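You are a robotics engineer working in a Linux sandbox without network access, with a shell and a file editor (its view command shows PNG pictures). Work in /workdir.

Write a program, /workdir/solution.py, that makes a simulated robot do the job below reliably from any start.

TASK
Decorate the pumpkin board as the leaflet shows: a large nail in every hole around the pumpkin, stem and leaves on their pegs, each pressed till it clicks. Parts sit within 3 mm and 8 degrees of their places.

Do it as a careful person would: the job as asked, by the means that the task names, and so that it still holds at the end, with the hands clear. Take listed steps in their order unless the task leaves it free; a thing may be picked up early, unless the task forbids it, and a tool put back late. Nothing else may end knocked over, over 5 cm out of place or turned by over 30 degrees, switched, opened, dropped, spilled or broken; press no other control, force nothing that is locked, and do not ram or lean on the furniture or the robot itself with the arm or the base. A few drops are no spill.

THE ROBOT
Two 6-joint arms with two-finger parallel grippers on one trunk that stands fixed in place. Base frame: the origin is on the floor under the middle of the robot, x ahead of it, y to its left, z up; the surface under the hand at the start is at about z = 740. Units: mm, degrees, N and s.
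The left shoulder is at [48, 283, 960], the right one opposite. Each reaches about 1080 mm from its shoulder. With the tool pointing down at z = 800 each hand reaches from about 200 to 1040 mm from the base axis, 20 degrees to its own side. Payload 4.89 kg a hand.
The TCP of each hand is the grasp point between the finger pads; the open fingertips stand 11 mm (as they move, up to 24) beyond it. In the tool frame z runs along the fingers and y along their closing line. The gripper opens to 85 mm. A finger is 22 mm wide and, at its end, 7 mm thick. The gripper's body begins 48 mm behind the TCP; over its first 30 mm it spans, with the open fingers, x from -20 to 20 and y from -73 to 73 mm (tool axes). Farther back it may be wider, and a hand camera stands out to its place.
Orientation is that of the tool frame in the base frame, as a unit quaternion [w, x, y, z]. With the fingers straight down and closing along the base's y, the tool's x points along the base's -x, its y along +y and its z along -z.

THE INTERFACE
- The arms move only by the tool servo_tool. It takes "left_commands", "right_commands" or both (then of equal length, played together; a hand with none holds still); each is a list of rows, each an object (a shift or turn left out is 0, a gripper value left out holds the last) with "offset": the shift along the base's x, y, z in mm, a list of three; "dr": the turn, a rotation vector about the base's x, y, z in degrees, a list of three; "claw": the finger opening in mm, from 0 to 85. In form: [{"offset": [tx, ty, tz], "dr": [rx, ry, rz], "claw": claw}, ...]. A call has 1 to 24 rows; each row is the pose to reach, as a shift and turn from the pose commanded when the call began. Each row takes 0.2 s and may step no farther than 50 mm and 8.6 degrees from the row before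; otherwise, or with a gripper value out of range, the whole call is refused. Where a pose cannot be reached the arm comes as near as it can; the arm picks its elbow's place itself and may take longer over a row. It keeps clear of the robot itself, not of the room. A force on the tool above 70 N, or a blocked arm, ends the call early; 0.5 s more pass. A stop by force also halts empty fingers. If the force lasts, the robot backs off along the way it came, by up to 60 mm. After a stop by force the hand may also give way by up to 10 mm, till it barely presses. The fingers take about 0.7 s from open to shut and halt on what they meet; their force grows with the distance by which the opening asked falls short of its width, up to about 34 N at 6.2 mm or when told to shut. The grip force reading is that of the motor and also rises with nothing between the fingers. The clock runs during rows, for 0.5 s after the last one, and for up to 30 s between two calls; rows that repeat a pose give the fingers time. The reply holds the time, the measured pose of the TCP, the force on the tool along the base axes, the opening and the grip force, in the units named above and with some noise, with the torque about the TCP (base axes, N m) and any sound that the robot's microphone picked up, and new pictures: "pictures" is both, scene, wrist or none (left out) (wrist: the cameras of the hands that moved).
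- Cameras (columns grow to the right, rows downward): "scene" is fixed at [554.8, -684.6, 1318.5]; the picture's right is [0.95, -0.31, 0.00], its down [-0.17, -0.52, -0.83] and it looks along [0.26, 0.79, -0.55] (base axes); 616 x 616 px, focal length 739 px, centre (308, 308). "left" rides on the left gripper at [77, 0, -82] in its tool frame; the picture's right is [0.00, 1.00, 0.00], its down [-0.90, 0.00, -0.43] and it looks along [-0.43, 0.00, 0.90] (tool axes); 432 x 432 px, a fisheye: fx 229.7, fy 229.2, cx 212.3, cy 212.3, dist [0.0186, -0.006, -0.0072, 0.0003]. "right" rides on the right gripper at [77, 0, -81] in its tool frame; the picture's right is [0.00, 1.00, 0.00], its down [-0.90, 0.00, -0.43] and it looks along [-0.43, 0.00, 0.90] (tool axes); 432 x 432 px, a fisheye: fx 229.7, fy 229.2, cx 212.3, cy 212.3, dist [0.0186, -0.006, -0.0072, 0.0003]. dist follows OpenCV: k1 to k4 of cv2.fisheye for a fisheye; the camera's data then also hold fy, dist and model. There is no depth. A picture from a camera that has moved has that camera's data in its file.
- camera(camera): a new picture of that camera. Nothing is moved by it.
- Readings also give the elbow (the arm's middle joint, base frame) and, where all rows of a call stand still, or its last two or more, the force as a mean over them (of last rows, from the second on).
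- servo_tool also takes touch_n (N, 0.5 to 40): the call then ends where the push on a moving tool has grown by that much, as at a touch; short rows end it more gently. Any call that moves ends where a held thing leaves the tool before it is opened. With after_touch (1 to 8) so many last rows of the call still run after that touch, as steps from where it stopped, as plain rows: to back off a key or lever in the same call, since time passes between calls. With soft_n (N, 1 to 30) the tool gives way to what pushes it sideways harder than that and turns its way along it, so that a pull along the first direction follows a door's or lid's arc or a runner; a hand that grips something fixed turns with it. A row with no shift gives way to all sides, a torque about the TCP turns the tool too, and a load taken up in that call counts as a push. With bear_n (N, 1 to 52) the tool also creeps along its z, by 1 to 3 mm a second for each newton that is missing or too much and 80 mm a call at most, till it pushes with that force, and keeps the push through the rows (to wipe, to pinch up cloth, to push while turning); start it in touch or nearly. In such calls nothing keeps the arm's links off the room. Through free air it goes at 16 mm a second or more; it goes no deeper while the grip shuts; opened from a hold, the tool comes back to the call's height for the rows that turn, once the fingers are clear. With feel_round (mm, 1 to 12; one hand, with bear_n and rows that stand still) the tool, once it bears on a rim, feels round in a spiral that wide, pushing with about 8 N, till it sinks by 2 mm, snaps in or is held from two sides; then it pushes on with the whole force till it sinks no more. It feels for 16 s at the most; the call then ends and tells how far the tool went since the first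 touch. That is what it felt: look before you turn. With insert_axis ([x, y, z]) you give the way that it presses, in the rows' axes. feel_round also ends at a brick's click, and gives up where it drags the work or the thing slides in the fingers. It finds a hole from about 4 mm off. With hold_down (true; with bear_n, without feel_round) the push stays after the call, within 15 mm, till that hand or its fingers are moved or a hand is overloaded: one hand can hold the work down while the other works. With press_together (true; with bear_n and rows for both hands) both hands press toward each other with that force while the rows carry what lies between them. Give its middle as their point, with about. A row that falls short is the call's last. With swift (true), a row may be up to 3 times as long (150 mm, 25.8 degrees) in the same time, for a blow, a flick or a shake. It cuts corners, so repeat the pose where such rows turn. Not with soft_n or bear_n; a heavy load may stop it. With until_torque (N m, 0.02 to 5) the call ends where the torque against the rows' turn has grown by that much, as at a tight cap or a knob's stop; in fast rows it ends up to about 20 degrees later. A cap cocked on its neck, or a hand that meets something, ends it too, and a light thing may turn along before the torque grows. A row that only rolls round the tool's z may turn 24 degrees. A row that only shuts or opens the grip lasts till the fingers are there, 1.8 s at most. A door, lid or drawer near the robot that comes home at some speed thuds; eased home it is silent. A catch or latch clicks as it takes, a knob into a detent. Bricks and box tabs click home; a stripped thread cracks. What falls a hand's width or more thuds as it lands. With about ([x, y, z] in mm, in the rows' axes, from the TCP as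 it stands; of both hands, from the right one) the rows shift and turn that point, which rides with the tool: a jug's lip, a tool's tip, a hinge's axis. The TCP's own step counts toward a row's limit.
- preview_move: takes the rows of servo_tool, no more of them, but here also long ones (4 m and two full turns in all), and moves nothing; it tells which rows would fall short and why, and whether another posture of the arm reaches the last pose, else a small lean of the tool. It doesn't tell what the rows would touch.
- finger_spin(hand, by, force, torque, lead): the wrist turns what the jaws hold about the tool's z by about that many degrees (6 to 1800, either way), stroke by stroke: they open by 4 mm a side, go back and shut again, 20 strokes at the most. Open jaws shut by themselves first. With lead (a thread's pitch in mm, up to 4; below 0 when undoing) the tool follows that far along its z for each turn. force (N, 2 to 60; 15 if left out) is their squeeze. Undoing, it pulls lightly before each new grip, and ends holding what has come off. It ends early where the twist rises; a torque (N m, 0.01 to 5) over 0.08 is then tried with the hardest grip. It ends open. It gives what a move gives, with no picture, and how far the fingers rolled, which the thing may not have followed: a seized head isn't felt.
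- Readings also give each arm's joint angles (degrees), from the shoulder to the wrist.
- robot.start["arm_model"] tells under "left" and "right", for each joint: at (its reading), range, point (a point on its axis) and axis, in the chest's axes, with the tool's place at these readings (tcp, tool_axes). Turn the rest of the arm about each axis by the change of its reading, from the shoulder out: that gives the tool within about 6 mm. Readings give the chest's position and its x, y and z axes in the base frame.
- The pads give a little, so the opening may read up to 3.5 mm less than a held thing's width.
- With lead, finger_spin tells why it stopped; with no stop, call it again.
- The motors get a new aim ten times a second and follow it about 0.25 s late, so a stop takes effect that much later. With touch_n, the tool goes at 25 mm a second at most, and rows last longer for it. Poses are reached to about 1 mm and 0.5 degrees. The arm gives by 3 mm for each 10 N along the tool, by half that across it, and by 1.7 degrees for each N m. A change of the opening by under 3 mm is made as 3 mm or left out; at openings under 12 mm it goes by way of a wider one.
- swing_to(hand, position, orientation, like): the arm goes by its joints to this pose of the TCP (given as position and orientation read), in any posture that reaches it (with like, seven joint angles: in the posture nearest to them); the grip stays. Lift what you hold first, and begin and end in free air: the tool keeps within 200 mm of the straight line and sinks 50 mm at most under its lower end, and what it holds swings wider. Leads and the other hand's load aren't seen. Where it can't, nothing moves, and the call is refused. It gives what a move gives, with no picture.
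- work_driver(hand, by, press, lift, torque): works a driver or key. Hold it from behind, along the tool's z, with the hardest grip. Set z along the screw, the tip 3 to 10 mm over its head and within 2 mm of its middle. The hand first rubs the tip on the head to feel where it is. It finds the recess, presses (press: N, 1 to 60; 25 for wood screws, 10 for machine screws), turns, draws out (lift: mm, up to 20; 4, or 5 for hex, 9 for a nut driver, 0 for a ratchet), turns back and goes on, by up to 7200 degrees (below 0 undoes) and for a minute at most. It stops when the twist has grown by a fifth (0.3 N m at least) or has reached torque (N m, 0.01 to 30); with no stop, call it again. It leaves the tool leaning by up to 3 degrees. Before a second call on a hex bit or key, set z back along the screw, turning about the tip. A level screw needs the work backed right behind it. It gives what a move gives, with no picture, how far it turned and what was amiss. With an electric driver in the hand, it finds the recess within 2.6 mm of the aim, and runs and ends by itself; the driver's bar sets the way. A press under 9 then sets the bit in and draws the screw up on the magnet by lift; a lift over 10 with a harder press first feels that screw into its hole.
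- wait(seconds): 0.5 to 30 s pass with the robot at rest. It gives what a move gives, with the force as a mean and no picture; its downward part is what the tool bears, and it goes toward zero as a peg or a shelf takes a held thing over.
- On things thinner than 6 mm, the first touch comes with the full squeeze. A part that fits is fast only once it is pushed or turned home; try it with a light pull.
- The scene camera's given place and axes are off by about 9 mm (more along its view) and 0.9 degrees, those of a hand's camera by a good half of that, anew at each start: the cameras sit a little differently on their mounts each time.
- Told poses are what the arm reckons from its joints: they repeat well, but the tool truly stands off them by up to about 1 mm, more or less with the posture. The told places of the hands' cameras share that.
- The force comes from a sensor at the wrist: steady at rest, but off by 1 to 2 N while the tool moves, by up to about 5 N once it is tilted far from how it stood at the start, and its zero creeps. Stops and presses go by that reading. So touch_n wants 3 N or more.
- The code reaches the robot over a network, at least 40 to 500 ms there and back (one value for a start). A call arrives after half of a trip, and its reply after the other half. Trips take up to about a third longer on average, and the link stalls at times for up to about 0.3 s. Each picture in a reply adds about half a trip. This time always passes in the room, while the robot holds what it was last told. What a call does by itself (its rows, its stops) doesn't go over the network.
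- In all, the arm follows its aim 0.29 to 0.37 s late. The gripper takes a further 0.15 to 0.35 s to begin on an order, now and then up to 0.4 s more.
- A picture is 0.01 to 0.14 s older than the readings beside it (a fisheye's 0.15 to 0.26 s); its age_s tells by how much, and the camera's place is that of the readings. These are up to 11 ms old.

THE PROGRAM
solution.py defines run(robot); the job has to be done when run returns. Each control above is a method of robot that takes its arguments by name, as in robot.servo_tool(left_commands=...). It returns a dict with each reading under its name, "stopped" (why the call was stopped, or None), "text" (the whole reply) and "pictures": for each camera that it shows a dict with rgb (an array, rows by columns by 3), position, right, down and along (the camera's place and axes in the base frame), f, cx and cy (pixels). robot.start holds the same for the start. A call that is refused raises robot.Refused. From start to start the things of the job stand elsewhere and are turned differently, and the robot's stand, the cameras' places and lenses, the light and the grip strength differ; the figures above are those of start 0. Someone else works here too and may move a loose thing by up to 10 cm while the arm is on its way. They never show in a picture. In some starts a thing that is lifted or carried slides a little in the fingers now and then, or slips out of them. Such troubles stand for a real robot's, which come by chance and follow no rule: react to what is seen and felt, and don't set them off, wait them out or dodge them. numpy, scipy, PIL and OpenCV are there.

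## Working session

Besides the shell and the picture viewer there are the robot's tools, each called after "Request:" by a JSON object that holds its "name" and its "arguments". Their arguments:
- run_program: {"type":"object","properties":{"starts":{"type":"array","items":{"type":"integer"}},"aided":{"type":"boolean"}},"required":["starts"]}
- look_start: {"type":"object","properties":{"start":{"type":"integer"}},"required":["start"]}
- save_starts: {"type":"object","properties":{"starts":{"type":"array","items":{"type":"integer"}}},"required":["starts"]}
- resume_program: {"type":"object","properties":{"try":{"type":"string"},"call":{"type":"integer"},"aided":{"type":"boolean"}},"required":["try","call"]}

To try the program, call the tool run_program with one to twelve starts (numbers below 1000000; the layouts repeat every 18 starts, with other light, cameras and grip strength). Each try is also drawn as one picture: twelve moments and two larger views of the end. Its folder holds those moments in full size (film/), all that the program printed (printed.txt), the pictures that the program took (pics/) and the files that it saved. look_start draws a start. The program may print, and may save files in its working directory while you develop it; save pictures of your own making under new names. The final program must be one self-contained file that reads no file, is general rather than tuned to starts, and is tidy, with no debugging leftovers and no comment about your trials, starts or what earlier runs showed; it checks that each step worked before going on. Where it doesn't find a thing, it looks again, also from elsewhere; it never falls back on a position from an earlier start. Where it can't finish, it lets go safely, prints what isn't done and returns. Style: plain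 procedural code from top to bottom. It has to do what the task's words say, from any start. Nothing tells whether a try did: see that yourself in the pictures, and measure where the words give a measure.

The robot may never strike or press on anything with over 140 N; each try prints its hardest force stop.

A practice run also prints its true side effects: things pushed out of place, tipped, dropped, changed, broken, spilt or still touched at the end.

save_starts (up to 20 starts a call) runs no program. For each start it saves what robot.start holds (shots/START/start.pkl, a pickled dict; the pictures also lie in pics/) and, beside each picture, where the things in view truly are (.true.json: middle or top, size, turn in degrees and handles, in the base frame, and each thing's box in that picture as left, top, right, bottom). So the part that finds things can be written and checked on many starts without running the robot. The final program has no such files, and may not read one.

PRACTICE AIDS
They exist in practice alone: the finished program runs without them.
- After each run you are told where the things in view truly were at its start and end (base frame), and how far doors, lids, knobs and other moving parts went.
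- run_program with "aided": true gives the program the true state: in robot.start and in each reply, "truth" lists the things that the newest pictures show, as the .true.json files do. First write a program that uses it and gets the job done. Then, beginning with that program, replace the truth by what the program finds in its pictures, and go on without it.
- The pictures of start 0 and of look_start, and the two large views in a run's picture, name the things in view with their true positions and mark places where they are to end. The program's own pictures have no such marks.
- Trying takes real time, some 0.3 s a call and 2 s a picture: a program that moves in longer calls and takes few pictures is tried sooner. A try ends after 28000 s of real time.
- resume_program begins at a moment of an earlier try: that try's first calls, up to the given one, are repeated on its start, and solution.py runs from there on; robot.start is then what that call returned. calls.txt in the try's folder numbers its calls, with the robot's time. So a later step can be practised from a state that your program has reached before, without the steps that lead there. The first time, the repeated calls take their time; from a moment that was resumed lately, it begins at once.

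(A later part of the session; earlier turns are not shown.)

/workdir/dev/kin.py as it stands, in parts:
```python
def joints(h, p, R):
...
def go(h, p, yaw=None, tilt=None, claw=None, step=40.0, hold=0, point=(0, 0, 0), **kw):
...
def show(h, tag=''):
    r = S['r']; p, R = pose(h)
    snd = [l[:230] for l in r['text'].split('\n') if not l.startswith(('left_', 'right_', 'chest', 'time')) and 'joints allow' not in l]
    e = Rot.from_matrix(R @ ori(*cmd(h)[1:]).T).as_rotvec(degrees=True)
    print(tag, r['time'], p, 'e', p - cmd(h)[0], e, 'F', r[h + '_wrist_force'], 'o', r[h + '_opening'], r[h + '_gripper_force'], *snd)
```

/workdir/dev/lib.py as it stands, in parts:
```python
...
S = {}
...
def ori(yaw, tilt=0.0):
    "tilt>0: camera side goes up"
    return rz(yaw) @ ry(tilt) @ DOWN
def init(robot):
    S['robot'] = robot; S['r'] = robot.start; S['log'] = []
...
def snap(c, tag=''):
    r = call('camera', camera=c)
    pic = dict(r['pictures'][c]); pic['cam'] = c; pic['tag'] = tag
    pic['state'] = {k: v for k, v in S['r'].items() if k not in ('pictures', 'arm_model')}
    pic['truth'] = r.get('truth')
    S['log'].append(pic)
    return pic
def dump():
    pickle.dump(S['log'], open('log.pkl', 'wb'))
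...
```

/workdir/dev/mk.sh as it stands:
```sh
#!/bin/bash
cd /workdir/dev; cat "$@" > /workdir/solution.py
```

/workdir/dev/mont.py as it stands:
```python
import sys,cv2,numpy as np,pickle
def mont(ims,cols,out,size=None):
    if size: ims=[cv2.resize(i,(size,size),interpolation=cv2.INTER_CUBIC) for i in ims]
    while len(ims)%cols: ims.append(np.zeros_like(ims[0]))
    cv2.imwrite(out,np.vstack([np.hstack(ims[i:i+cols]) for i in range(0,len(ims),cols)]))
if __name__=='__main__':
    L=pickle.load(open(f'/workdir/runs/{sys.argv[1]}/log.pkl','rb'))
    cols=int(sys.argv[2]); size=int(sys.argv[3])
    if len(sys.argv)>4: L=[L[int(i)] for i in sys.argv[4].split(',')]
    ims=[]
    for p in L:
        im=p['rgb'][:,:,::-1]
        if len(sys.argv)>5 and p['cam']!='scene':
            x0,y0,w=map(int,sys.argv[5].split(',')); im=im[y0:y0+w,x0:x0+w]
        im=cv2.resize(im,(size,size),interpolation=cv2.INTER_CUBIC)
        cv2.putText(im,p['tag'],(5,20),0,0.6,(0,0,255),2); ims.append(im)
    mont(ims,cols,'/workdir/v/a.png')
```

View /workdir/v/a.png

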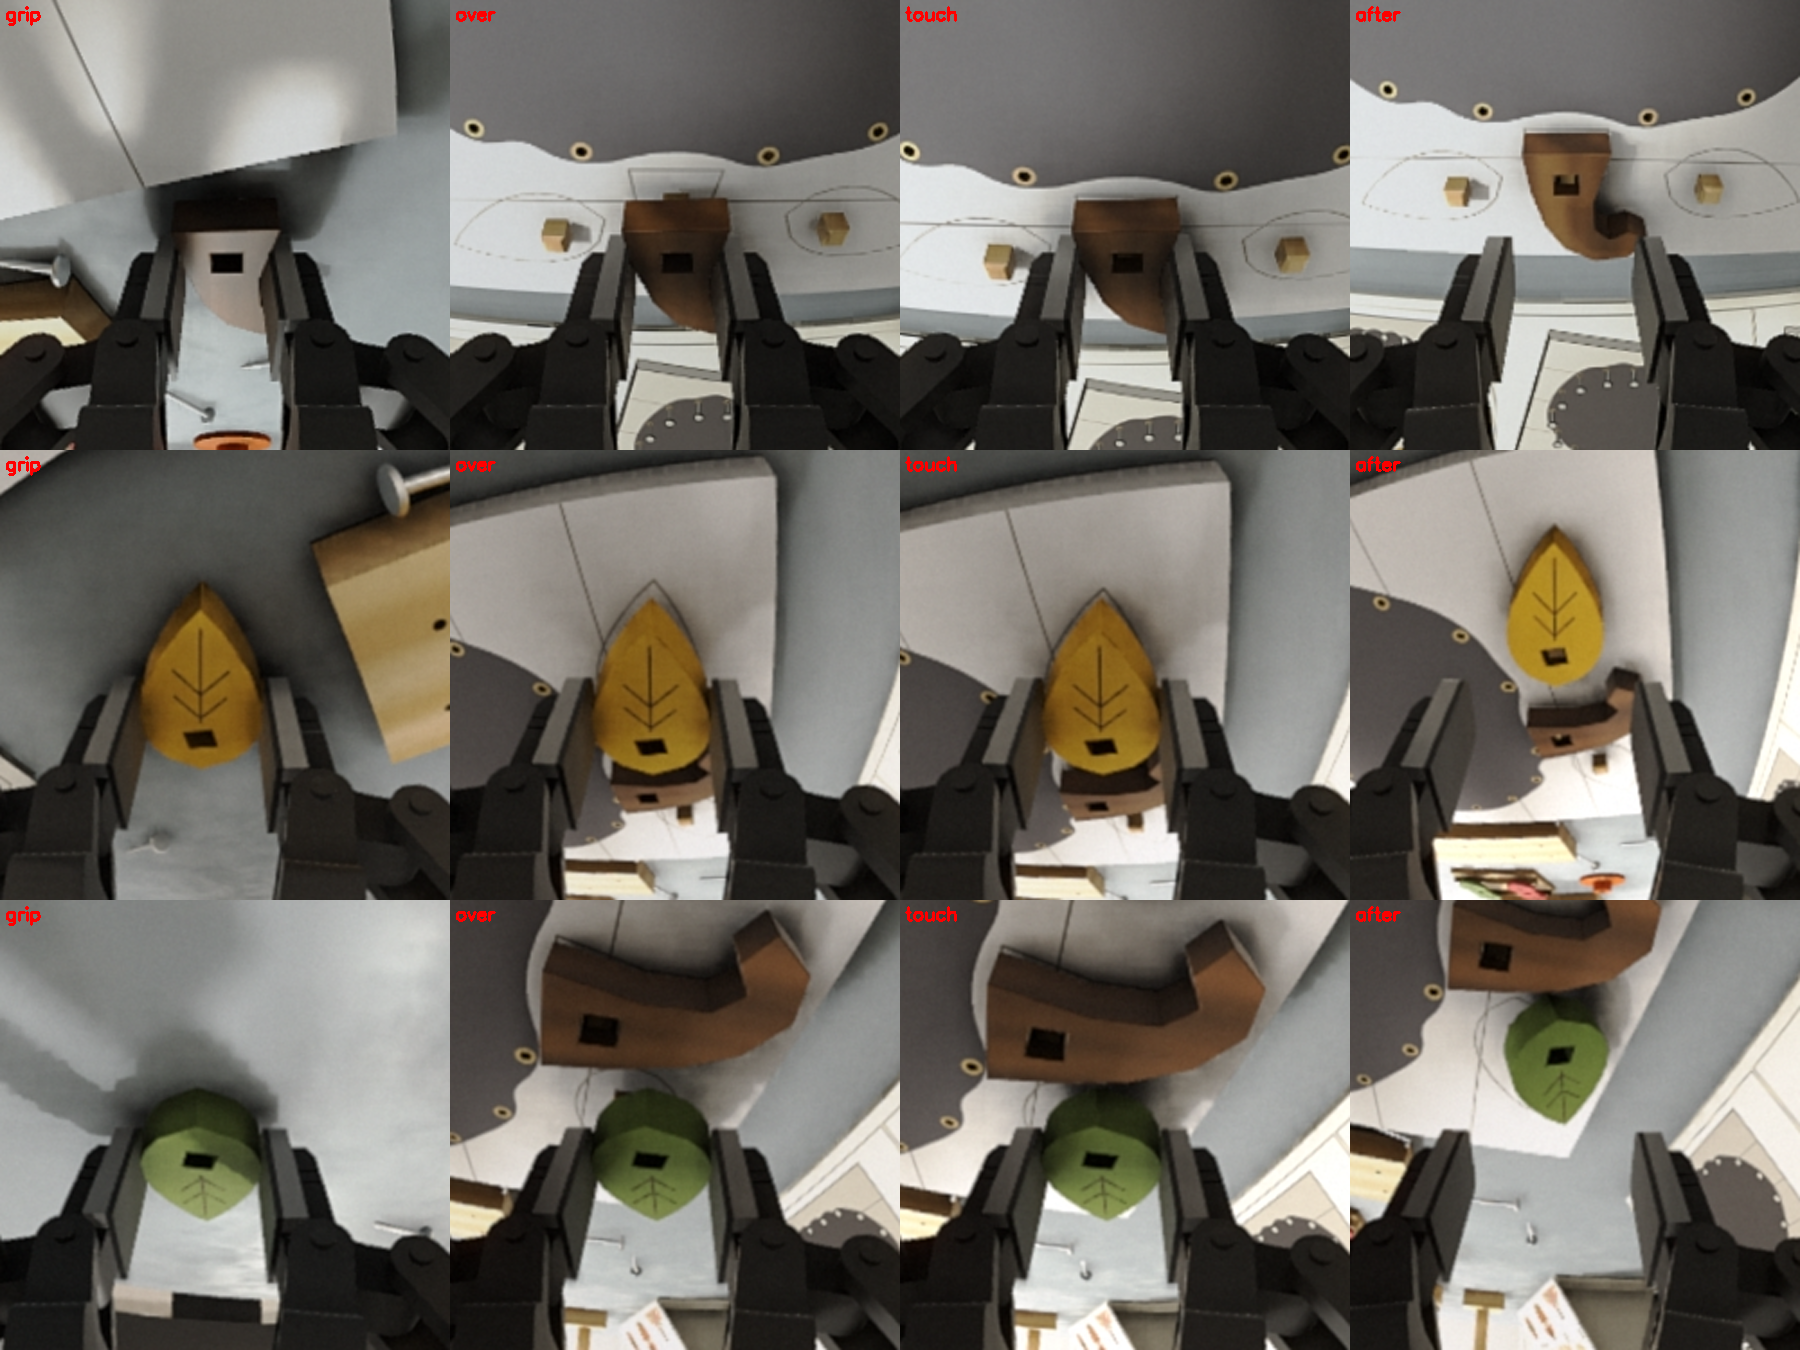

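```bash
cd /workdir/dev; cat > e7.py <<'EOF'
def run(robot):
    init(robot)
    B=[t for t in robot.start['truth'] if 'board' in t['name']][0]['centre']
    def look(h,p,yaw,tilt,tag):
        p=np.array(p,float); s=1 if h=='left' else -1
        while joints(h,p,ori(yaw,tilt))[0]>808: p[0]-=5
        r=go(h,p,yaw,tilt,hold=1,step=48)
        if 'out of reach' in r['text'] or r['stopped']: show(h,tag)
        snap(h,tag)
    go('left',[560,450,980])
    for h,s,ys in (('right',-1,(-280,-130,20)),('left',1,(460,320,170))):
        for x,yy in ((600,ys),(760,ys[::-1]),(900,ys)):
            for y in yy: look(h,[x,y,885],0,0,'survey')
        for y in ys[::-1]: look(h,[900,y+s*50,900],s*140,0,'survey')
        for dx,dy,z,yaw,tilt in ((-20,60,850,120,10),(-40,0,860,70,-25),(10,0,930,0,0),(20,0,835,0,0),(0,-40,860,-70,-20),(-30,-20,860,-110,15)):
            look(h,[B[0]+dx,B[1]+s*dy,z],s*yaw,tilt,'cal')
        go(h,[560,450*s,980],0,0)
    snap('scene','scene')
    S['log'].append(dict(tag='start',truth=robot.start['truth'],cam='none'))
    dump()
EOF
./mk.sh lib.py kin.py e7.py
```

```text
(no output)
```

Request:
{"name": "run_program", "arguments": {"starts": [0,1,2,3,4,5,6,7,8], "aided": true}}

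```text
start 0: the program ran to its end; ended at 106 s after 76 calls; force stops 0; side effects: none; picture: runs/010_start0/film.png
truly, at the start (base frame, mm): drilled pumpkin board middle [807.0, 22.0, 753.0], turned -91.0 degrees; large nail middle [819.0, 365.0, 743.0], turned 64.0 degrees; large nail middle [651.0, 198.0, 743.0], turned 64.0 degrees; large nail middle [925.0, 185.0, 743.0], turned -16.0 degrees; large nail middle [937.0, 288.0, 743.0], turned 3.0 degrees; large nail middle [727.0, 307.0, 743.0], turned -172.0 degrees; large nail middle [632.0, 242.0, 743.0], turned 82.0 degrees; large nail middle [619.0, 60.0, 743.0], turned 7.0 degrees; large nail middle [961.0, 108.0, 743.0], turned -99.0 degrees; large nail middle [903.0, -192.0, 743.0], turned 121.0 degrees; large nail middle [896.0, -147.0, 743.0], turned -105.0 degrees; large nail middle [697.0, -249.0, 743.0], turned 64.0 degrees; large nail middle [888.0, -239.0, 743.0], turned 19.0 degrees; large nail middle [570.0, -75.0, 743.0], turned 135.0 degrees; large nail middle [656.0, 38.0, 743.0], turned -25.0 degrees; large nail middle [578.0, 11.0, 743.0], turned -18.0 degrees
truly, at the end (base frame, mm): drilled pumpkin board middle [807.0, 22.0, 753.0], turned -91.0 degrees; large nail middle [819.0, 365.0, 743.0], turned 64.0 degrees; large nail middle [651.0, 198.0, 743.0], turned 64.0 degrees; large nail middle [925.0, 185.0, 743.0], turned -16.0 degrees; large nail middle [937.0, 288.0, 743.0], turned 3.0 degrees; large nail middle [727.0, 307.0, 743.0], turned -172.0 degrees; large nail middle [632.0, 242.0, 743.0], turned 82.0 degrees; large nail middle [619.0, 60.0, 743.0], turned 7.0 degrees; large nail middle [961.0, 108.0, 743.0], turned -99.0 degrees; large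 nail middle [903.0, -192.0, 743.0], turned 121.0 degrees; large nail middle [896.0, -147.0, 743.0], turned -105.0 degrees; large nail middle [697.0, -249.0, 743.0], turned 64.0 degrees; large nail middle [888.0, -239.0, 743.0], turned 19.0 degrees; large nail middle [570.0, -75.0, 743.0], turned 135.0 degrees; large nail middle [656.0, 38.0, 743.0], turned -25.0 degrees; large nail middle [578.0, 11.0, 743.0], turned -18.0 degrees
survey 66.7 [802.4 459.5 885.3] e [0. 0. 0.] [-0.11  0.11  0.  ] F [-1.0, 0.0, 0.4] o 85.1 0.2 the left forearm leant on something, up to 57 N stops so far: 1 stopped in row 3 (left hand): the arm was blocked; the commanded pose is now the measured one
survey 82.1 [900.5 455.5 900.9] e [0. 0. 0.] [-0.19 -0.18 -0.24] F [-0.6, 0.6, 0.7] o 85.1 0.0 the left forearm leant on something, up to 69 N stops so far: 2 stopped in row 4 (left hand): the arm was blocked (forearm on something outside); the commanded pose is now the measured one

start 1: the program ran to its end; ended at 108 s after 76 calls; force stops 0; side effects: none; picture: runs/010_start1/film.png
truly, at the start (base frame, mm): drilled pumpkin board middle [634.0, 15.0, 753.0], turned 174.0 degrees; large nail middle [941.0, 336.0, 743.0], turned -32.0 degrees; large nail middle [911.0, 197.0, 743.0], turned 114.0 degrees; large nail middle [823.0, 136.0, 743.0], turned 66.0 degrees; large nail middle [721.0, 371.0, 743.0], turned -151.0 degrees; large nail middle [1001.0, 284.0, 743.0], turned -86.0 degrees; large nail middle [622.0, 292.0, 743.0], turned 78.0 degrees; large nail middle [819.0, -83.0, 743.0], turned -3.0 degrees; large nail middle [885.0, -117.0, 743.0], turned 127.0 degrees; large nail middle [897.0, -184.0, 743.0], turned -54.0 degrees; large nail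 middle [877.0, -257.0, 743.0], turned 119.0 degrees; large nail middle [666.0, -254.0, 743.0], turned 163.0 degrees; large nail middle [852.0, -34.0, 743.0], turned -92.0 degrees; large nail middle [650.0, -182.0, 743.0], turned 133.0 degrees; large nail middle [764.0, -266.0, 743.0], turned -73.0 degrees; curly stem middle [944.0, 105.0, 746.0], turned -95.0 degrees
truly, at the end (base frame, mm): drilled pumpkin board middle [634.0, 15.0, 753.0], turned 174.0 degrees; large nail middle [941.0, 336.0, 743.0], turned -32.0 degrees; large nail middle [806.0, 77.0, 743.0], turned 103.0 degrees; large nail middle [911.0, 197.0, 743.0], turned 114.0 degrees; large nail middle [823.0, 136.0, 743.0], turned 66.0 degrees; large nail middle [721.0, 371.0, 743.0], turned -151.0 degrees; large nail middle [836.0, 19.0, 743.0], turned 58.0 degrees; large nail middle [1001.0, 284.0, 743.0], turned -86.0 degrees; large nail middle [622.0, 292.0, 743.0], turned 78.0 degrees; large nail middle [819.0, -83.0, 743.0], turned -3.0 degrees; large nail middle [885.0, -117.0, 743.0], turned 127.0 degrees; large nail middle [897.0, -184.0, 743.0], turned -54.0 degrees; large nail middle [877.0, -257.0, 743.0], turned 119.0 degrees; large nail middle [666.0, -254.0, 743.0], turned 163.0 degrees; large nail middle [852.0, -34.0, 743.0], turned -92.0 degrees; large nail middle [650.0, -182.0, 743.0], turned 133.0 degrees
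survey 70.0 [896.4 455.9 885.2] e [0. 0. 0.] [ 0.    0.57 -0.23] F [0.0, 0.1, 0.3] o 85.3 0.1 the left forearm leant on something, up to 25 N stops so far: 1 stopped in row 4 (left hand): the arm was blocked (forearm on something outside); the commanded pose is now the measured one
survey 84.5 [899.6 445.  900.2] e [0. 0. 0.] [ 0.03 -0.25 -0.71] F [-0.2, 0.1, 0.3] o 85.3 0.0 the left forearm leant on something, up to 61 N stops so far: 2 stopped in row 4 (left hand): the arm was blocked (forearm on something outside); the commanded pose is now the measured one

start 2: the program ran to its end; ended at 86 s after 76 calls; force stops 0; side effects: none; picture: runs/010_start2/film.png
truly, at the start (base frame, mm): drilled pumpkin board middle [831.0, 19.0, 753.0], turned 7.0 degrees; large nail middle [585.0, 93.0, 743.0], turned 76.0 degrees; large nail middle [552.0, 233.0, 743.0], turned -163.0 degrees; large nail middle [558.0, 292.0, 743.0], turned -113.0 degrees; large nail middle [872.0, 217.0, 743.0], turned -10.0 degrees; large nail middle [662.0, 63.0, 743.0], turned 64.0 degrees; large nail middle [656.0, 287.0, 743.0], turned -144.0 degrees; large nail middle [719.0, 284.0, 743.0], turned 24.0 degrees; large nail middle [776.0, 337.0, 743.0], turned 39.0 degrees; large nail middle [906.0, -175.0, 743.0], turned 94.0 degrees; large nail middle [638.0, -83.0, 743.0], turned -161.0 degrees; large nail middle [593.0, -34.0, 743.0], turned -107.0 degrees; large nail middle [854.0, -273.0, 743.0], turned -117.0 degrees; large nail middle [589.0, -155.0, 743.0], turned -170.0 degrees; large nail middle [791.0, -263.0, 743.0], turned -121.0 degrees; large nail middle [553.0, -131.0, 743.0], turned 154.0 degrees
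truly, at the end (base frame, mm): drilled pumpkin board middle [831.0, 19.0, 753.0], turned 7.0 degrees; large nail middle [585.0, 93.0, 743.0], turned 76.0 degrees; large nail middle [552.0, 233.0, 743.0], turned -163.0 degrees; large nail middle [558.0, 292.0, 743.0], turned -113.0 degrees; large nail middle [872.0, 217.0, 743.0], turned -10.0 degrees; large nail middle [662.0, 63.0, 743.0], turned 64.0 degrees; large nail middle [656.0, 287.0, 743.0], turned -144.0 degrees; large nail middle [719.0, 284.0, 743.0], turned 24.0 degrees; large nail middle [776.0, 337.0, 743.0], turned 39.0 degrees; large nail middle [906.0, -175.0, 743.0], turned 94.0 degrees; large nail middle [638.0, -83.0, 743.0], turned -161.0 degrees; large nail middle [593.0, -34.0, 743.0], turned -107.0 degrees; large nail middle [854.0, -273.0, 743.0], turned -117.0 degrees; large nail middle [589.0, -155.0, 743.0], turned -170.0 degrees; large nail middle [791.0, -263.0, 743.0], turned -121.0 degrees; large nail middle [553.0, -131.0, 743.0], turned 154.0 degrees
survey 56.1 [821.2 458.7 885.8] e [0. 0. 0.] [ 0.11  0.23 -0.23] F [-0.8, 0.4, 0.2] o 85.2 0.1 the left forearm leant on something, up to 73 N stops so far: 1 stopped in row 3 (left hand): the arm was blocked; the commanded pose is now the measured one
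survey 67.6 [900.4 454.2 900.3] e [0. 0. 0.] [-0.19 -0.18 -0.86] F [-0.3, -0.1, 0.4] o 85.2 0.0 the left forearm leant on something, up to 42 N stops so far: 2 stopped in row 4 (left hand): the arm was blocked (forearm on something outside); the commanded pose is now the measured one

start 3: the program ran to its end; ended at 128 s after 76 calls; force stops 0; side effects: none; picture: runs/010_start3/film.png
truly, at the start (base frame, mm): drilled pumpkin board middle [685.0, 28.0, 753.0], turned -179.0 degrees; large nail middle [747.0, 189.0, 743.0], turned 108.0 degrees; large nail middle [893.0, 57.0, 743.0], turned -9.0 degrees; large nail middle [695.0, 308.0, 743.0], turned 101.0 degrees; large nail middle [778.0, 337.0, 743.0], turned 149.0 degrees; large nail middle [862.0, -20.0, 743.0], turned -162.0 degrees; large nail middle [697.0, 190.0, 743.0], turned 107.0 degrees; large nail middle [873.0, -226.0, 743.0], turned -12.0 degrees; large nail middle [945.0, -142.0, 743.0], turned 69.0 degrees; large nail middle [913.0, -85.0, 743.0], turned -52.0 degrees; large nail middle [572.0, -143.0, 743.0], turned -5.0 degrees; large nail middle [892.0, -152.0, 743.0], turned 50.0 degrees; large nail middle [914.0, 1.0, 743.0], turned -92.0 degrees; large nail middle [710.0, -126.0, 743.0], turned -47.0 degrees; large nail middle [613.0, -197.0, 743.0], turned 176.0 degrees; curly stem middle [752.0, -254.0, 746.0], turned 90.0 degrees
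truly, at the end (base frame, mm): drilled pumpkin board middle [685.0, 28.0, 753.0], turned -179.0 degrees; large nail middle [747.0, 189.0, 743.0], turned 108.0 degrees; large nail middle [893.0, 57.0, 743.0], turned -9.0 degrees; large nail middle [695.0, 308.0, 743.0], turned 101.0 degrees; large nail middle [778.0, 337.0, 743.0], turned 149.0 degrees; large nail middle [862.0, -20.0, 743.0], turned -162.0 degrees; large nail middle [953.0, 330.0, 743.0], turned -37.0 degrees; large nail middle [697.0, 190.0, 743.0], turned 107.0 degrees; large nail middle [938.0, 228.0, 743.0], turned 5.0 degrees; large nail middle [873.0, -226.0, 743.0], turned -12.0 degrees; large nail middle [945.0, -142.0, 743.0], turned 69.0 degrees; large nail middle [913.0, -85.0, 743.0], turned -52.0 degrees; large nail middle [572.0, -143.0, 743.0], turned -5.0 degrees; large nail middle [892.0, -152.0, 743.0], turned 50.0 degrees; large nail middle [914.0, 1.0, 743.0], turned -92.0 degrees; large nail middle [710.0, -126.0, 743.0], turned -47.0 degrees
survey 83.5 [891.1 458.  885.7] e [0. 0. 0.] [0.34 0.46 0.  ] F [0.2, -0.4, -0.8] o 85.1 0.0 the left forearm leant on something, up to 35 N stops so far: 1 stopped in row 4 (left hand): the arm was blocked; the commanded pose is now the measured one
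survey 101.1 [900.2 441.1 899.2] e [0. 0. 0.] [-0.76 -0.09 -0.96] F [0.8, -0.8, -0.7] o 85.1 0.0 the left forearm leant on something, up to 76 N hardest press of base, trunk or arm so far: 55 N stops so far: 2 stopped in row 4 (left hand): the arm was blocked (forearm on something outside); the commanded pose is now the measured one

start 4: the program ran to its end; ended at 95 s after 76 calls; force stops 0; side effects: none; picture: runs/010_start4/film.png
truly, at the start (base frame, mm): drilled pumpkin board middle [827.0, 16.0, 753.0], turned -93.0 degrees; large nail middle [513.0, 182.0, 743.0], turned -173.0 degrees; large nail middle [571.0, 65.0, 743.0], turned 162.0 degrees; large nail middle [654.0, 267.0, 743.0], turned 119.0 degrees; large nail middle [705.0, 305.0, 743.0], turned 121.0 degrees; large nail middle [889.0, 316.0, 743.0], turned 92.0 degrees; large nail middle [646.0, 123.0, 743.0], turned 107.0 degrees; large nail middle [782.0, 182.0, 743.0], turned -54.0 degrees; large nail middle [656.0, 73.0, 743.0], turned 79.0 degrees; large nail middle [556.0, 122.0, 743.0], turned -82.0 degrees; large nail middle [907.0, -276.0, 743.0], turned -56.0 degrees; large nail middle [604.0, -98.0, 743.0], turned 137.0 degrees; large nail middle [637.0, -229.0, 743.0], turned 61.0 degrees; large nail middle [660.0, -143.0, 743.0], turned -11.0 degrees; large nail middle [624.0, 14.0, 743.0], turned -120.0 degrees; large nail middle [725.0, -243.0, 743.0], turned 48.0 degrees
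truly, at the end (base frame, mm): drilled pumpkin board middle [827.0, 16.0, 753.0], turned -93.0 degrees; large nail middle [513.0, 182.0, 743.0], turned -173.0 degrees; large nail middle [571.0, 65.0, 743.0], turned 162.0 degrees; large nail middle [654.0, 267.0, 743.0], turned 119.0 degrees; large nail middle [705.0, 305.0, 743.0], turned 121.0 degrees; large nail middle [889.0, 316.0, 743.0], turned 92.0 degrees; large nail middle [646.0, 123.0, 743.0], turned 107.0 degrees; large nail middle [782.0, 182.0, 743.0], turned -54.0 degrees; large nail middle [656.0, 73.0, 743.0], turned 79.0 degrees; large nail middle [556.0, 122.0, 743.0], turned -82.0 degrees; large nail middle [907.0, -276.0, 743.0], turned -56.0 degrees; large nail middle [604.0, -98.0, 743.0], turned 137.0 degrees; large nail middle [637.0, -229.0, 743.0], turned 61.0 degrees; large nail middle [660.0, -143.0, 743.0], turned -11.0 degrees; large nail middle [624.0, 14.0, 743.0], turned -120.0 degrees; large nail middle [725.0, -243.0, 743.0], turned 48.0 degrees
survey 60.5 [891.9 455.4 886.6] e [0. 0. 0.] [-0.23  0.46 -0.23] F [0.1, -0.5, -0.5] o 85.1 0.1 the left forearm leant on something, up to 60 N stops so far: 1 stopped in row 4 (left hand): the arm was blocked; the commanded pose is now the measured one
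survey 73.2 [900.1 443.4 900. ] e [0. 0. 0.] [-0.26 -0.39 -0.75] F [0.5, -0.3, 0.7] o 85.1 0.0 the left forearm leant on something, up to 54 N stops so far: 2 stopped in row 4 (left hand): the arm was blocked (forearm on something outside); the commanded pose is now the measured one

start 5: the program ran to its end; ended at 103 s after 76 calls; force stops 0; side effects: none; picture: runs/010_start5/film.png
truly, at the start (base frame, mm): drilled pumpkin board middle [772.0, 2.0, 753.0], turned 89.0 degrees; large nail middle [708.0, 169.0, 743.0], turned 108.0 degrees; large nail middle [656.0, 339.0, 743.0], turned -153.0 degrees; large nail middle [549.0, 186.0, 743.0], turned 153.0 degrees; large nail middle [635.0, 181.0, 743.0], turned 143.0 degrees; large nail middle [840.0, 319.0, 743.0], turned -97.0 degrees; large nail middle [624.0, -284.0, 743.0], turned -156.0 degrees; large nail middle [939.0, -70.0, 743.0], turned 61.0 degrees; large nail middle [952.0, -176.0, 743.0], turned -15.0 degrees; large nail middle [560.0, -92.0, 743.0], turned -100.0 degrees; large nail middle [954.0, -301.0, 743.0], turned 51.0 degrees; large nail middle [775.0, -243.0, 743.0], turned -154.0 degrees; large nail middle [596.0, -177.0, 743.0], turned -148.0 degrees; large nail middle [655.0, -194.0, 743.0], turned -94.0 degrees; curly stem middle [1021.0, -261.0, 746.0], turned 43.0 degrees; thick green leaf middle [766.0, 345.0, 746.0], turned 18.0 degrees
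truly, at the end (base frame, mm): drilled pumpkin board middle [772.0, 2.0, 753.0], turned 89.0 degrees; large nail middle [933.0, 269.0, 743.0], turned 66.0 degrees; large nail middle [708.0, 169.0, 743.0], turned 108.0 degrees; large nail middle [944.0, 137.0, 743.0], turned 60.0 degrees; large nail middle [656.0, 339.0, 743.0], turned -153.0 degrees; large nail middle [916.0, 202.0, 743.0], turned 9.0 degrees; large nail middle [549.0, 186.0, 743.0], turned 153.0 degrees; large nail middle [635.0, 181.0, 743.0], turned 143.0 degrees; large nail middle [840.0, 319.0, 743.0], turned -97.0 degrees; large nail middle [624.0, -284.0, 743.0], turned -156.0 degrees; large nail middle [939.0, -70.0, 743.0], turned 61.0 degrees; large nail middle [952.0, -176.0, 743.0], turned -15.0 degrees; large nail middle [560.0, -92.0, 743.0], turned -100.0 degrees; large nail middle [954.0, -301.0, 743.0], turned 51.0 degrees; large nail middle [596.0, -177.0, 743.0], turned -148.0 degrees; large nail middle [655.0, -194.0, 743.0], turned -94.0 degrees
survey 66.4 [878.3 457.2 885.4] e [0. 0. 0.] [ 0.23  0.34 -0.11] F [0.6, -0.4, -0.7] o 85.2 0.2 the left forearm leant on something, up to 55 N stops so far: 1 stopped in row 4 (left hand): the arm was blocked; the commanded pose is now the measured one
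survey 80.7 [899.3 442.6 900.6] e [0. 0. 0.] [-0.4  -0.1  -0.35] F [0.3, -0.3, 0.3] o 85.2 0.1 the left forearm leant on something, up to 35 N stops so far: 2 stopped in row 4 (left hand): the arm was blocked (forearm on something outside); the commanded pose is now the measured one

start 6: the program ran to its end; ended at 117 s after 76 calls; force stops 0; side effects: none; picture: runs/010_start6/film.png
truly, at the start (base frame, mm): drilled pumpkin board middle [810.0, 75.0, 753.0], turned -90.0 degrees; large nail middle [706.0, 414.0, 743.0], turned 163.0 degrees; large nail middle [850.0, 421.0, 743.0], turned -50.0 degrees; large nail middle [829.0, 346.0, 743.0], turned 104.0 degrees; large nail middle [642.0, 182.0, 743.0], turned 27.0 degrees; large nail middle [661.0, 357.0, 743.0], turned 34.0 degrees; large nail middle [578.0, 30.0, 743.0], turned -126.0 degrees; large nail middle [966.0, 96.0, 743.0], turned 7.0 degrees; large nail middle [903.0, -105.0, 743.0], turned -6.0 degrees; large nail middle [790.0, -212.0, 743.0], turned -49.0 degrees; large nail middle [616.0, 116.0, 743.0], turned 115.0 degrees; large nail middle [592.0, -75.0, 743.0], turned 70.0 degrees; large nail middle [647.0, -131.0, 743.0], turned 52.0 degrees; large nail middle [641.0, 23.0, 743.0], turned 93.0 degrees; large nail middle [632.0, -37.0, 743.0], turned -127.0 degrees; curly stem middle [981.0, -225.0, 746.0], turned 154.0 degrees
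truly, at the end (base frame, mm): drilled pumpkin board middle [810.0, 75.0, 753.0], turned -90.0 degrees; large nail middle [706.0, 414.0, 743.0], turned 163.0 degrees; large nail middle [850.0, 421.0, 743.0], turned -50.0 degrees; large nail middle [907.0, 313.0, 743.0], turned 107.0 degrees; large nail middle [829.0, 346.0, 743.0], turned 104.0 degrees; large nail middle [642.0, 182.0, 743.0], turned 27.0 degrees; large nail middle [661.0, 357.0, 743.0], turned 34.0 degrees; large nail middle [578.0, 30.0, 743.0], turned -126.0 degrees; large nail middle [966.0, 96.0, 743.0], turned 7.0 degrees; large nail middle [903.0, -105.0, 743.0], turned -6.0 degrees; large nail middle [790.0, -212.0, 743.0], turned -49.0 degrees; large nail middle [616.0, 116.0, 743.0], turned 115.0 degrees; large nail middle [592.0, -75.0, 743.0], turned 70.0 degrees; large nail middle [647.0, -131.0, 743.0], turned 52.0 degrees; large nail middle [641.0, 23.0, 743.0], turned 93.0 degrees; large nail middle [632.0, -37.0, 743.0], turned -127.0 degrees

start 7: the program ran to its end; ended at 126 s after 76 calls; force stops 0; side effects: none; picture: runs/010_start7/film.png
truly, at the start (base frame, mm): drilled pumpkin board middle [810.0, 25.0, 753.0], turned -90.0 degrees; large nail middle [605.0, 84.0, 743.0], turned -6.0 degrees; large nail middle [899.0, 293.0, 743.0], turned -29.0 degrees; large nail middle [961.0, 232.0, 743.0], turned 89.0 degrees; large nail middle [817.0, 180.0, 743.0], turned -118.0 degrees; large nail middle [589.0, -69.0, 743.0], turned -132.0 degrees; large nail middle [603.0, 177.0, 743.0], turned 159.0 degrees; large nail middle [860.0, 356.0, 743.0], turned 108.0 degrees; large nail middle [990.0, 315.0, 743.0], turned 93.0 degrees; large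 nail middle [817.0, -131.0, 743.0], turned 98.0 degrees; large nail middle [604.0, 6.0, 743.0], turned -112.0 degrees; large nail middle [630.0, -118.0, 743.0], turned 66.0 degrees; large nail middle [893.0, -220.0, 743.0], turned 130.0 degrees; large nail middle [931.0, -283.0, 743.0], turned 35.0 degrees; large nail middle [523.0, -33.0, 743.0], turned 116.0 degrees; large nail middle [834.0, -265.0, 743.0], turned 45.0 degrees
truly, at the end (base frame, mm): drilled pumpkin board middle [810.0, 25.0, 753.0], turned -90.0 degrees; large nail middle [605.0, 84.0, 743.0], turned -6.0 degrees; large nail middle [899.0, 293.0, 743.0], turned -29.0 degrees; large nail middle [961.0, 232.0, 743.0], turned 89.0 degrees; large nail middle [817.0, 180.0, 743.0], turned -118.0 degrees; large nail middle [589.0, -69.0, 743.0], turned -132.0 degrees; large nail middle [603.0, 177.0, 743.0], turned 159.0 degrees; large nail middle [860.0, 356.0, 743.0], turned 108.0 degrees; large nail middle [990.0, 315.0, 743.0], turned 93.0 degrees; large nail middle [817.0, -131.0, 743.0], turned 98.0 degrees; large nail middle [604.0, 6.0, 743.0], turned -112.0 degrees; large nail middle [630.0, -118.0, 743.0], turned 66.0 degrees; large nail middle [893.0, -220.0, 743.0], turned 130.0 degrees; large nail middle [931.0, -283.0, 743.0], turned 35.0 degrees; large nail middle [523.0, -33.0, 743.0], turned 116.0 degrees; large nail middle [834.0, -265.0, 743.0], turned 45.0 degrees
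survey 82.1 [873.3 458.5 885.6] e [0. 0. 0.] [0.34 0.23 0.  ] F [-0.9, 0.9, -0.5] o 85.3 0.1 the left forearm leant on something, up to 51 N stops so far: 1 stopped in row 4 (left hand): the arm was blocked; the commanded pose is now the measured one
survey 99.2 [900.8 443.  901.1] e [0. 0. 0.] [-0.47  0.05 -0.5 ] F [-0.3, 0.8, 0.0] o 85.3 0.0 the left forearm leant on something, up to 48 N stops so far: 2 stopped in row 4 (left hand): the arm was blocked (forearm on something outside); the commanded pose is now the measured one

start 8: the program ran to its end; ended at 89 s after 76 calls; force stops 0; side effects: none; picture: runs/010_start8/film.png
truly, at the start (base frame, mm): drilled pumpkin board middle [810.0, 25.0, 753.0], turned -90.0 degrees; large nail middle [613.0, 195.0, 743.0], turned 116.0 degrees; large nail middle [659.0, 228.0, 743.0], turned 168.0 degrees; large nail middle [687.0, 302.0, 743.0], turned 100.0 degrees; large nail middle [633.0, 11.0, 743.0], turned 113.0 degrees; large nail middle [634.0, 117.0, 743.0], turned 90.0 degrees; large nail middle [792.0, 293.0, 743.0], turned 13.0 degrees; large nail middle [609.0, 65.0, 743.0], turned -170.0 degrees; large nail middle [798.0, -265.0, 743.0], turned -148.0 degrees; large nail middle [733.0, -260.0, 743.0], turned 30.0 degrees; large nail middle [615.0, -34.0, 743.0], turned -157.0 degrees; large nail middle [568.0, -116.0, 743.0], turned -101.0 degrees; large nail middle [885.0, -140.0, 743.0], turned -12.0 degrees; large nail middle [642.0, -174.0, 743.0], turned 71.0 degrees; large nail middle [966.0, -64.0, 743.0], turned -3.0 degrees; curly stem middle [918.0, -256.0, 746.0], turned 47.0 degrees
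truly, at the end (base frame, mm): drilled pumpkin board middle [810.0, 25.0, 753.0], turned -90.0 degrees; large nail middle [613.0, 195.0, 743.0], turned 116.0 degrees; large nail middle [659.0, 228.0, 743.0], turned 168.0 degrees; large nail middle [1006.0, 322.0, 743.0], turned 3.0 degrees; large nail middle [687.0, 302.0, 743.0], turned 100.0 degrees; large nail middle [633.0, 11.0, 743.0], turned 113.0 degrees; large nail middle [634.0, 117.0, 743.0], turned 90.0 degrees; large nail middle [792.0, 293.0, 743.0], turned 13.0 degrees; large nail middle [609.0, 65.0, 743.0], turned -170.0 degrees; large nail middle [733.0, -260.0, 743.0], turned 30.0 degrees; large nail middle [615.0, -34.0, 743.0], turned -157.0 degrees; large nail middle [568.0, -116.0, 743.0], turned -101.0 degrees; large nail middle [885.0, -140.0, 743.0], turned -12.0 degrees; large nail middle [642.0, -174.0, 743.0], turned 71.0 degrees; large nail middle [966.0, -64.0, 743.0], turned -3.0 degrees; curly stem middle [918.0, -256.0, 746.0], turned 47.0 degrees
survey 58.2 [866.2 445.7 886.2] e [0. 0. 0.] [ 0.    0.34 -0.23] F [0.5, 0.1, -0.1] o 85.1 0.1 the left forearm leant on something, up to 59 N stops so far: 1 stopped in row 4 (left hand): the arm was blocked; the commanded pose is now the measured one
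survey 69.2 [899.6 455.4 900.7] e [0. 0. 0.] [-0.23 -0.28 -0.86] F [0.0, -0.1, -0.2] o 85.1 0.0 the left forearm leant on something, up to 38 N stops so far: 2 stopped in row 4 (left hand): the arm was blocked (forearm on something outside); the commanded pose is now the measured one
```

```bash
cd /workdir; python3 - <<'EOF'
import pickle,cv2,numpy as np,sys
sys.path.insert(0,'dev')
from mont import mont
ims=[]
for s in (0,3,5):
    L=pickle.load(open(f'runs/010_start{s}/log.pkl','rb'))
    for i,p in enumerate(L):
        if p['cam']=='left' and p['state']['left_position'][1]>400: print(s,i,p['state']['left_position'],p['state']['left_elbow'],p['state']['left_joint angles'])
    ims+=[L[24]['rgb'][...,::-1],L[29]['rgb'][...,::-1],L[-2]['rgb'][...,::-1]]
mont(ims,3,'v/a.png',500)
EOF
```

```text
0 18 [599.9, 460.1, 885.0] [172.0, 450.2, 1369.0] [-18.6, 15.9, 0.0, 112.2, 128.0, 90.0, -18.6]
0 23 [759.7, 460.0, 885.3] [295.1, 473.1, 1309.9] [-14.3, 34.6, 0.0, 83.2, 117.8, 89.9, -14.3]
0 24 [802.4, 459.5, 885.3] [327.0, 477.0, 1286.1] [-13.4, 39.9, 0.0, 73.9, 113.7, 90.0, -13.4]
0 29 [900.5, 455.5, 900.9] [398.1, 482.9, 1210.1] [-11.7, 54.0, 0.0, 45.9, 99.9, 89.8, 128.1]
3 18 [599.6, 459.8, 884.8] [171.9, 450.0, 1368.8] [-18.6, 15.8, 0.0, 112.3, 128.1, 90.0, -18.5]
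3 23 [760.6, 460.0, 885.0] [296.2, 472.9, 1309.2] [-14.3, 34.7, 0.0, 83.1, 117.7, 89.9, -14.2]
3 24 [891.1, 458.0, 885.7] [394.8, 483.0, 1213.8] [-11.8, 53.3, 0.0, 49.4, 102.2, 90.4, -11.8]
3 29 [900.2, 441.1, 899.2] [398.9, 478.0, 1210.1] [-10.8, 53.9, 0.0, 46.2, 100.1, 89.3, 128.2]
5 18 [599.9, 460.1, 884.9] [173.1, 450.1, 1369.0] [-18.6, 15.9, 0.0, 112.2, 128.0, 90.0, -18.6]
5 23 [760.0, 460.0, 885.1] [295.9, 473.0, 1310.0] [-14.3, 34.6, 0.0, 83.2, 117.8, 89.9, -14.3]
5 24 [878.3, 457.2, 885.4] [385.1, 482.1, 1227.1] [-12.0, 51.0, 0.0, 53.7, 104.4, 90.2, -12.1]
5 29 [899.3, 442.6, 900.6] [397.9, 477.8, 1211.0] [-10.8, 53.8, 0.0, 46.3, 100.0, 89.6, 128.8]
```

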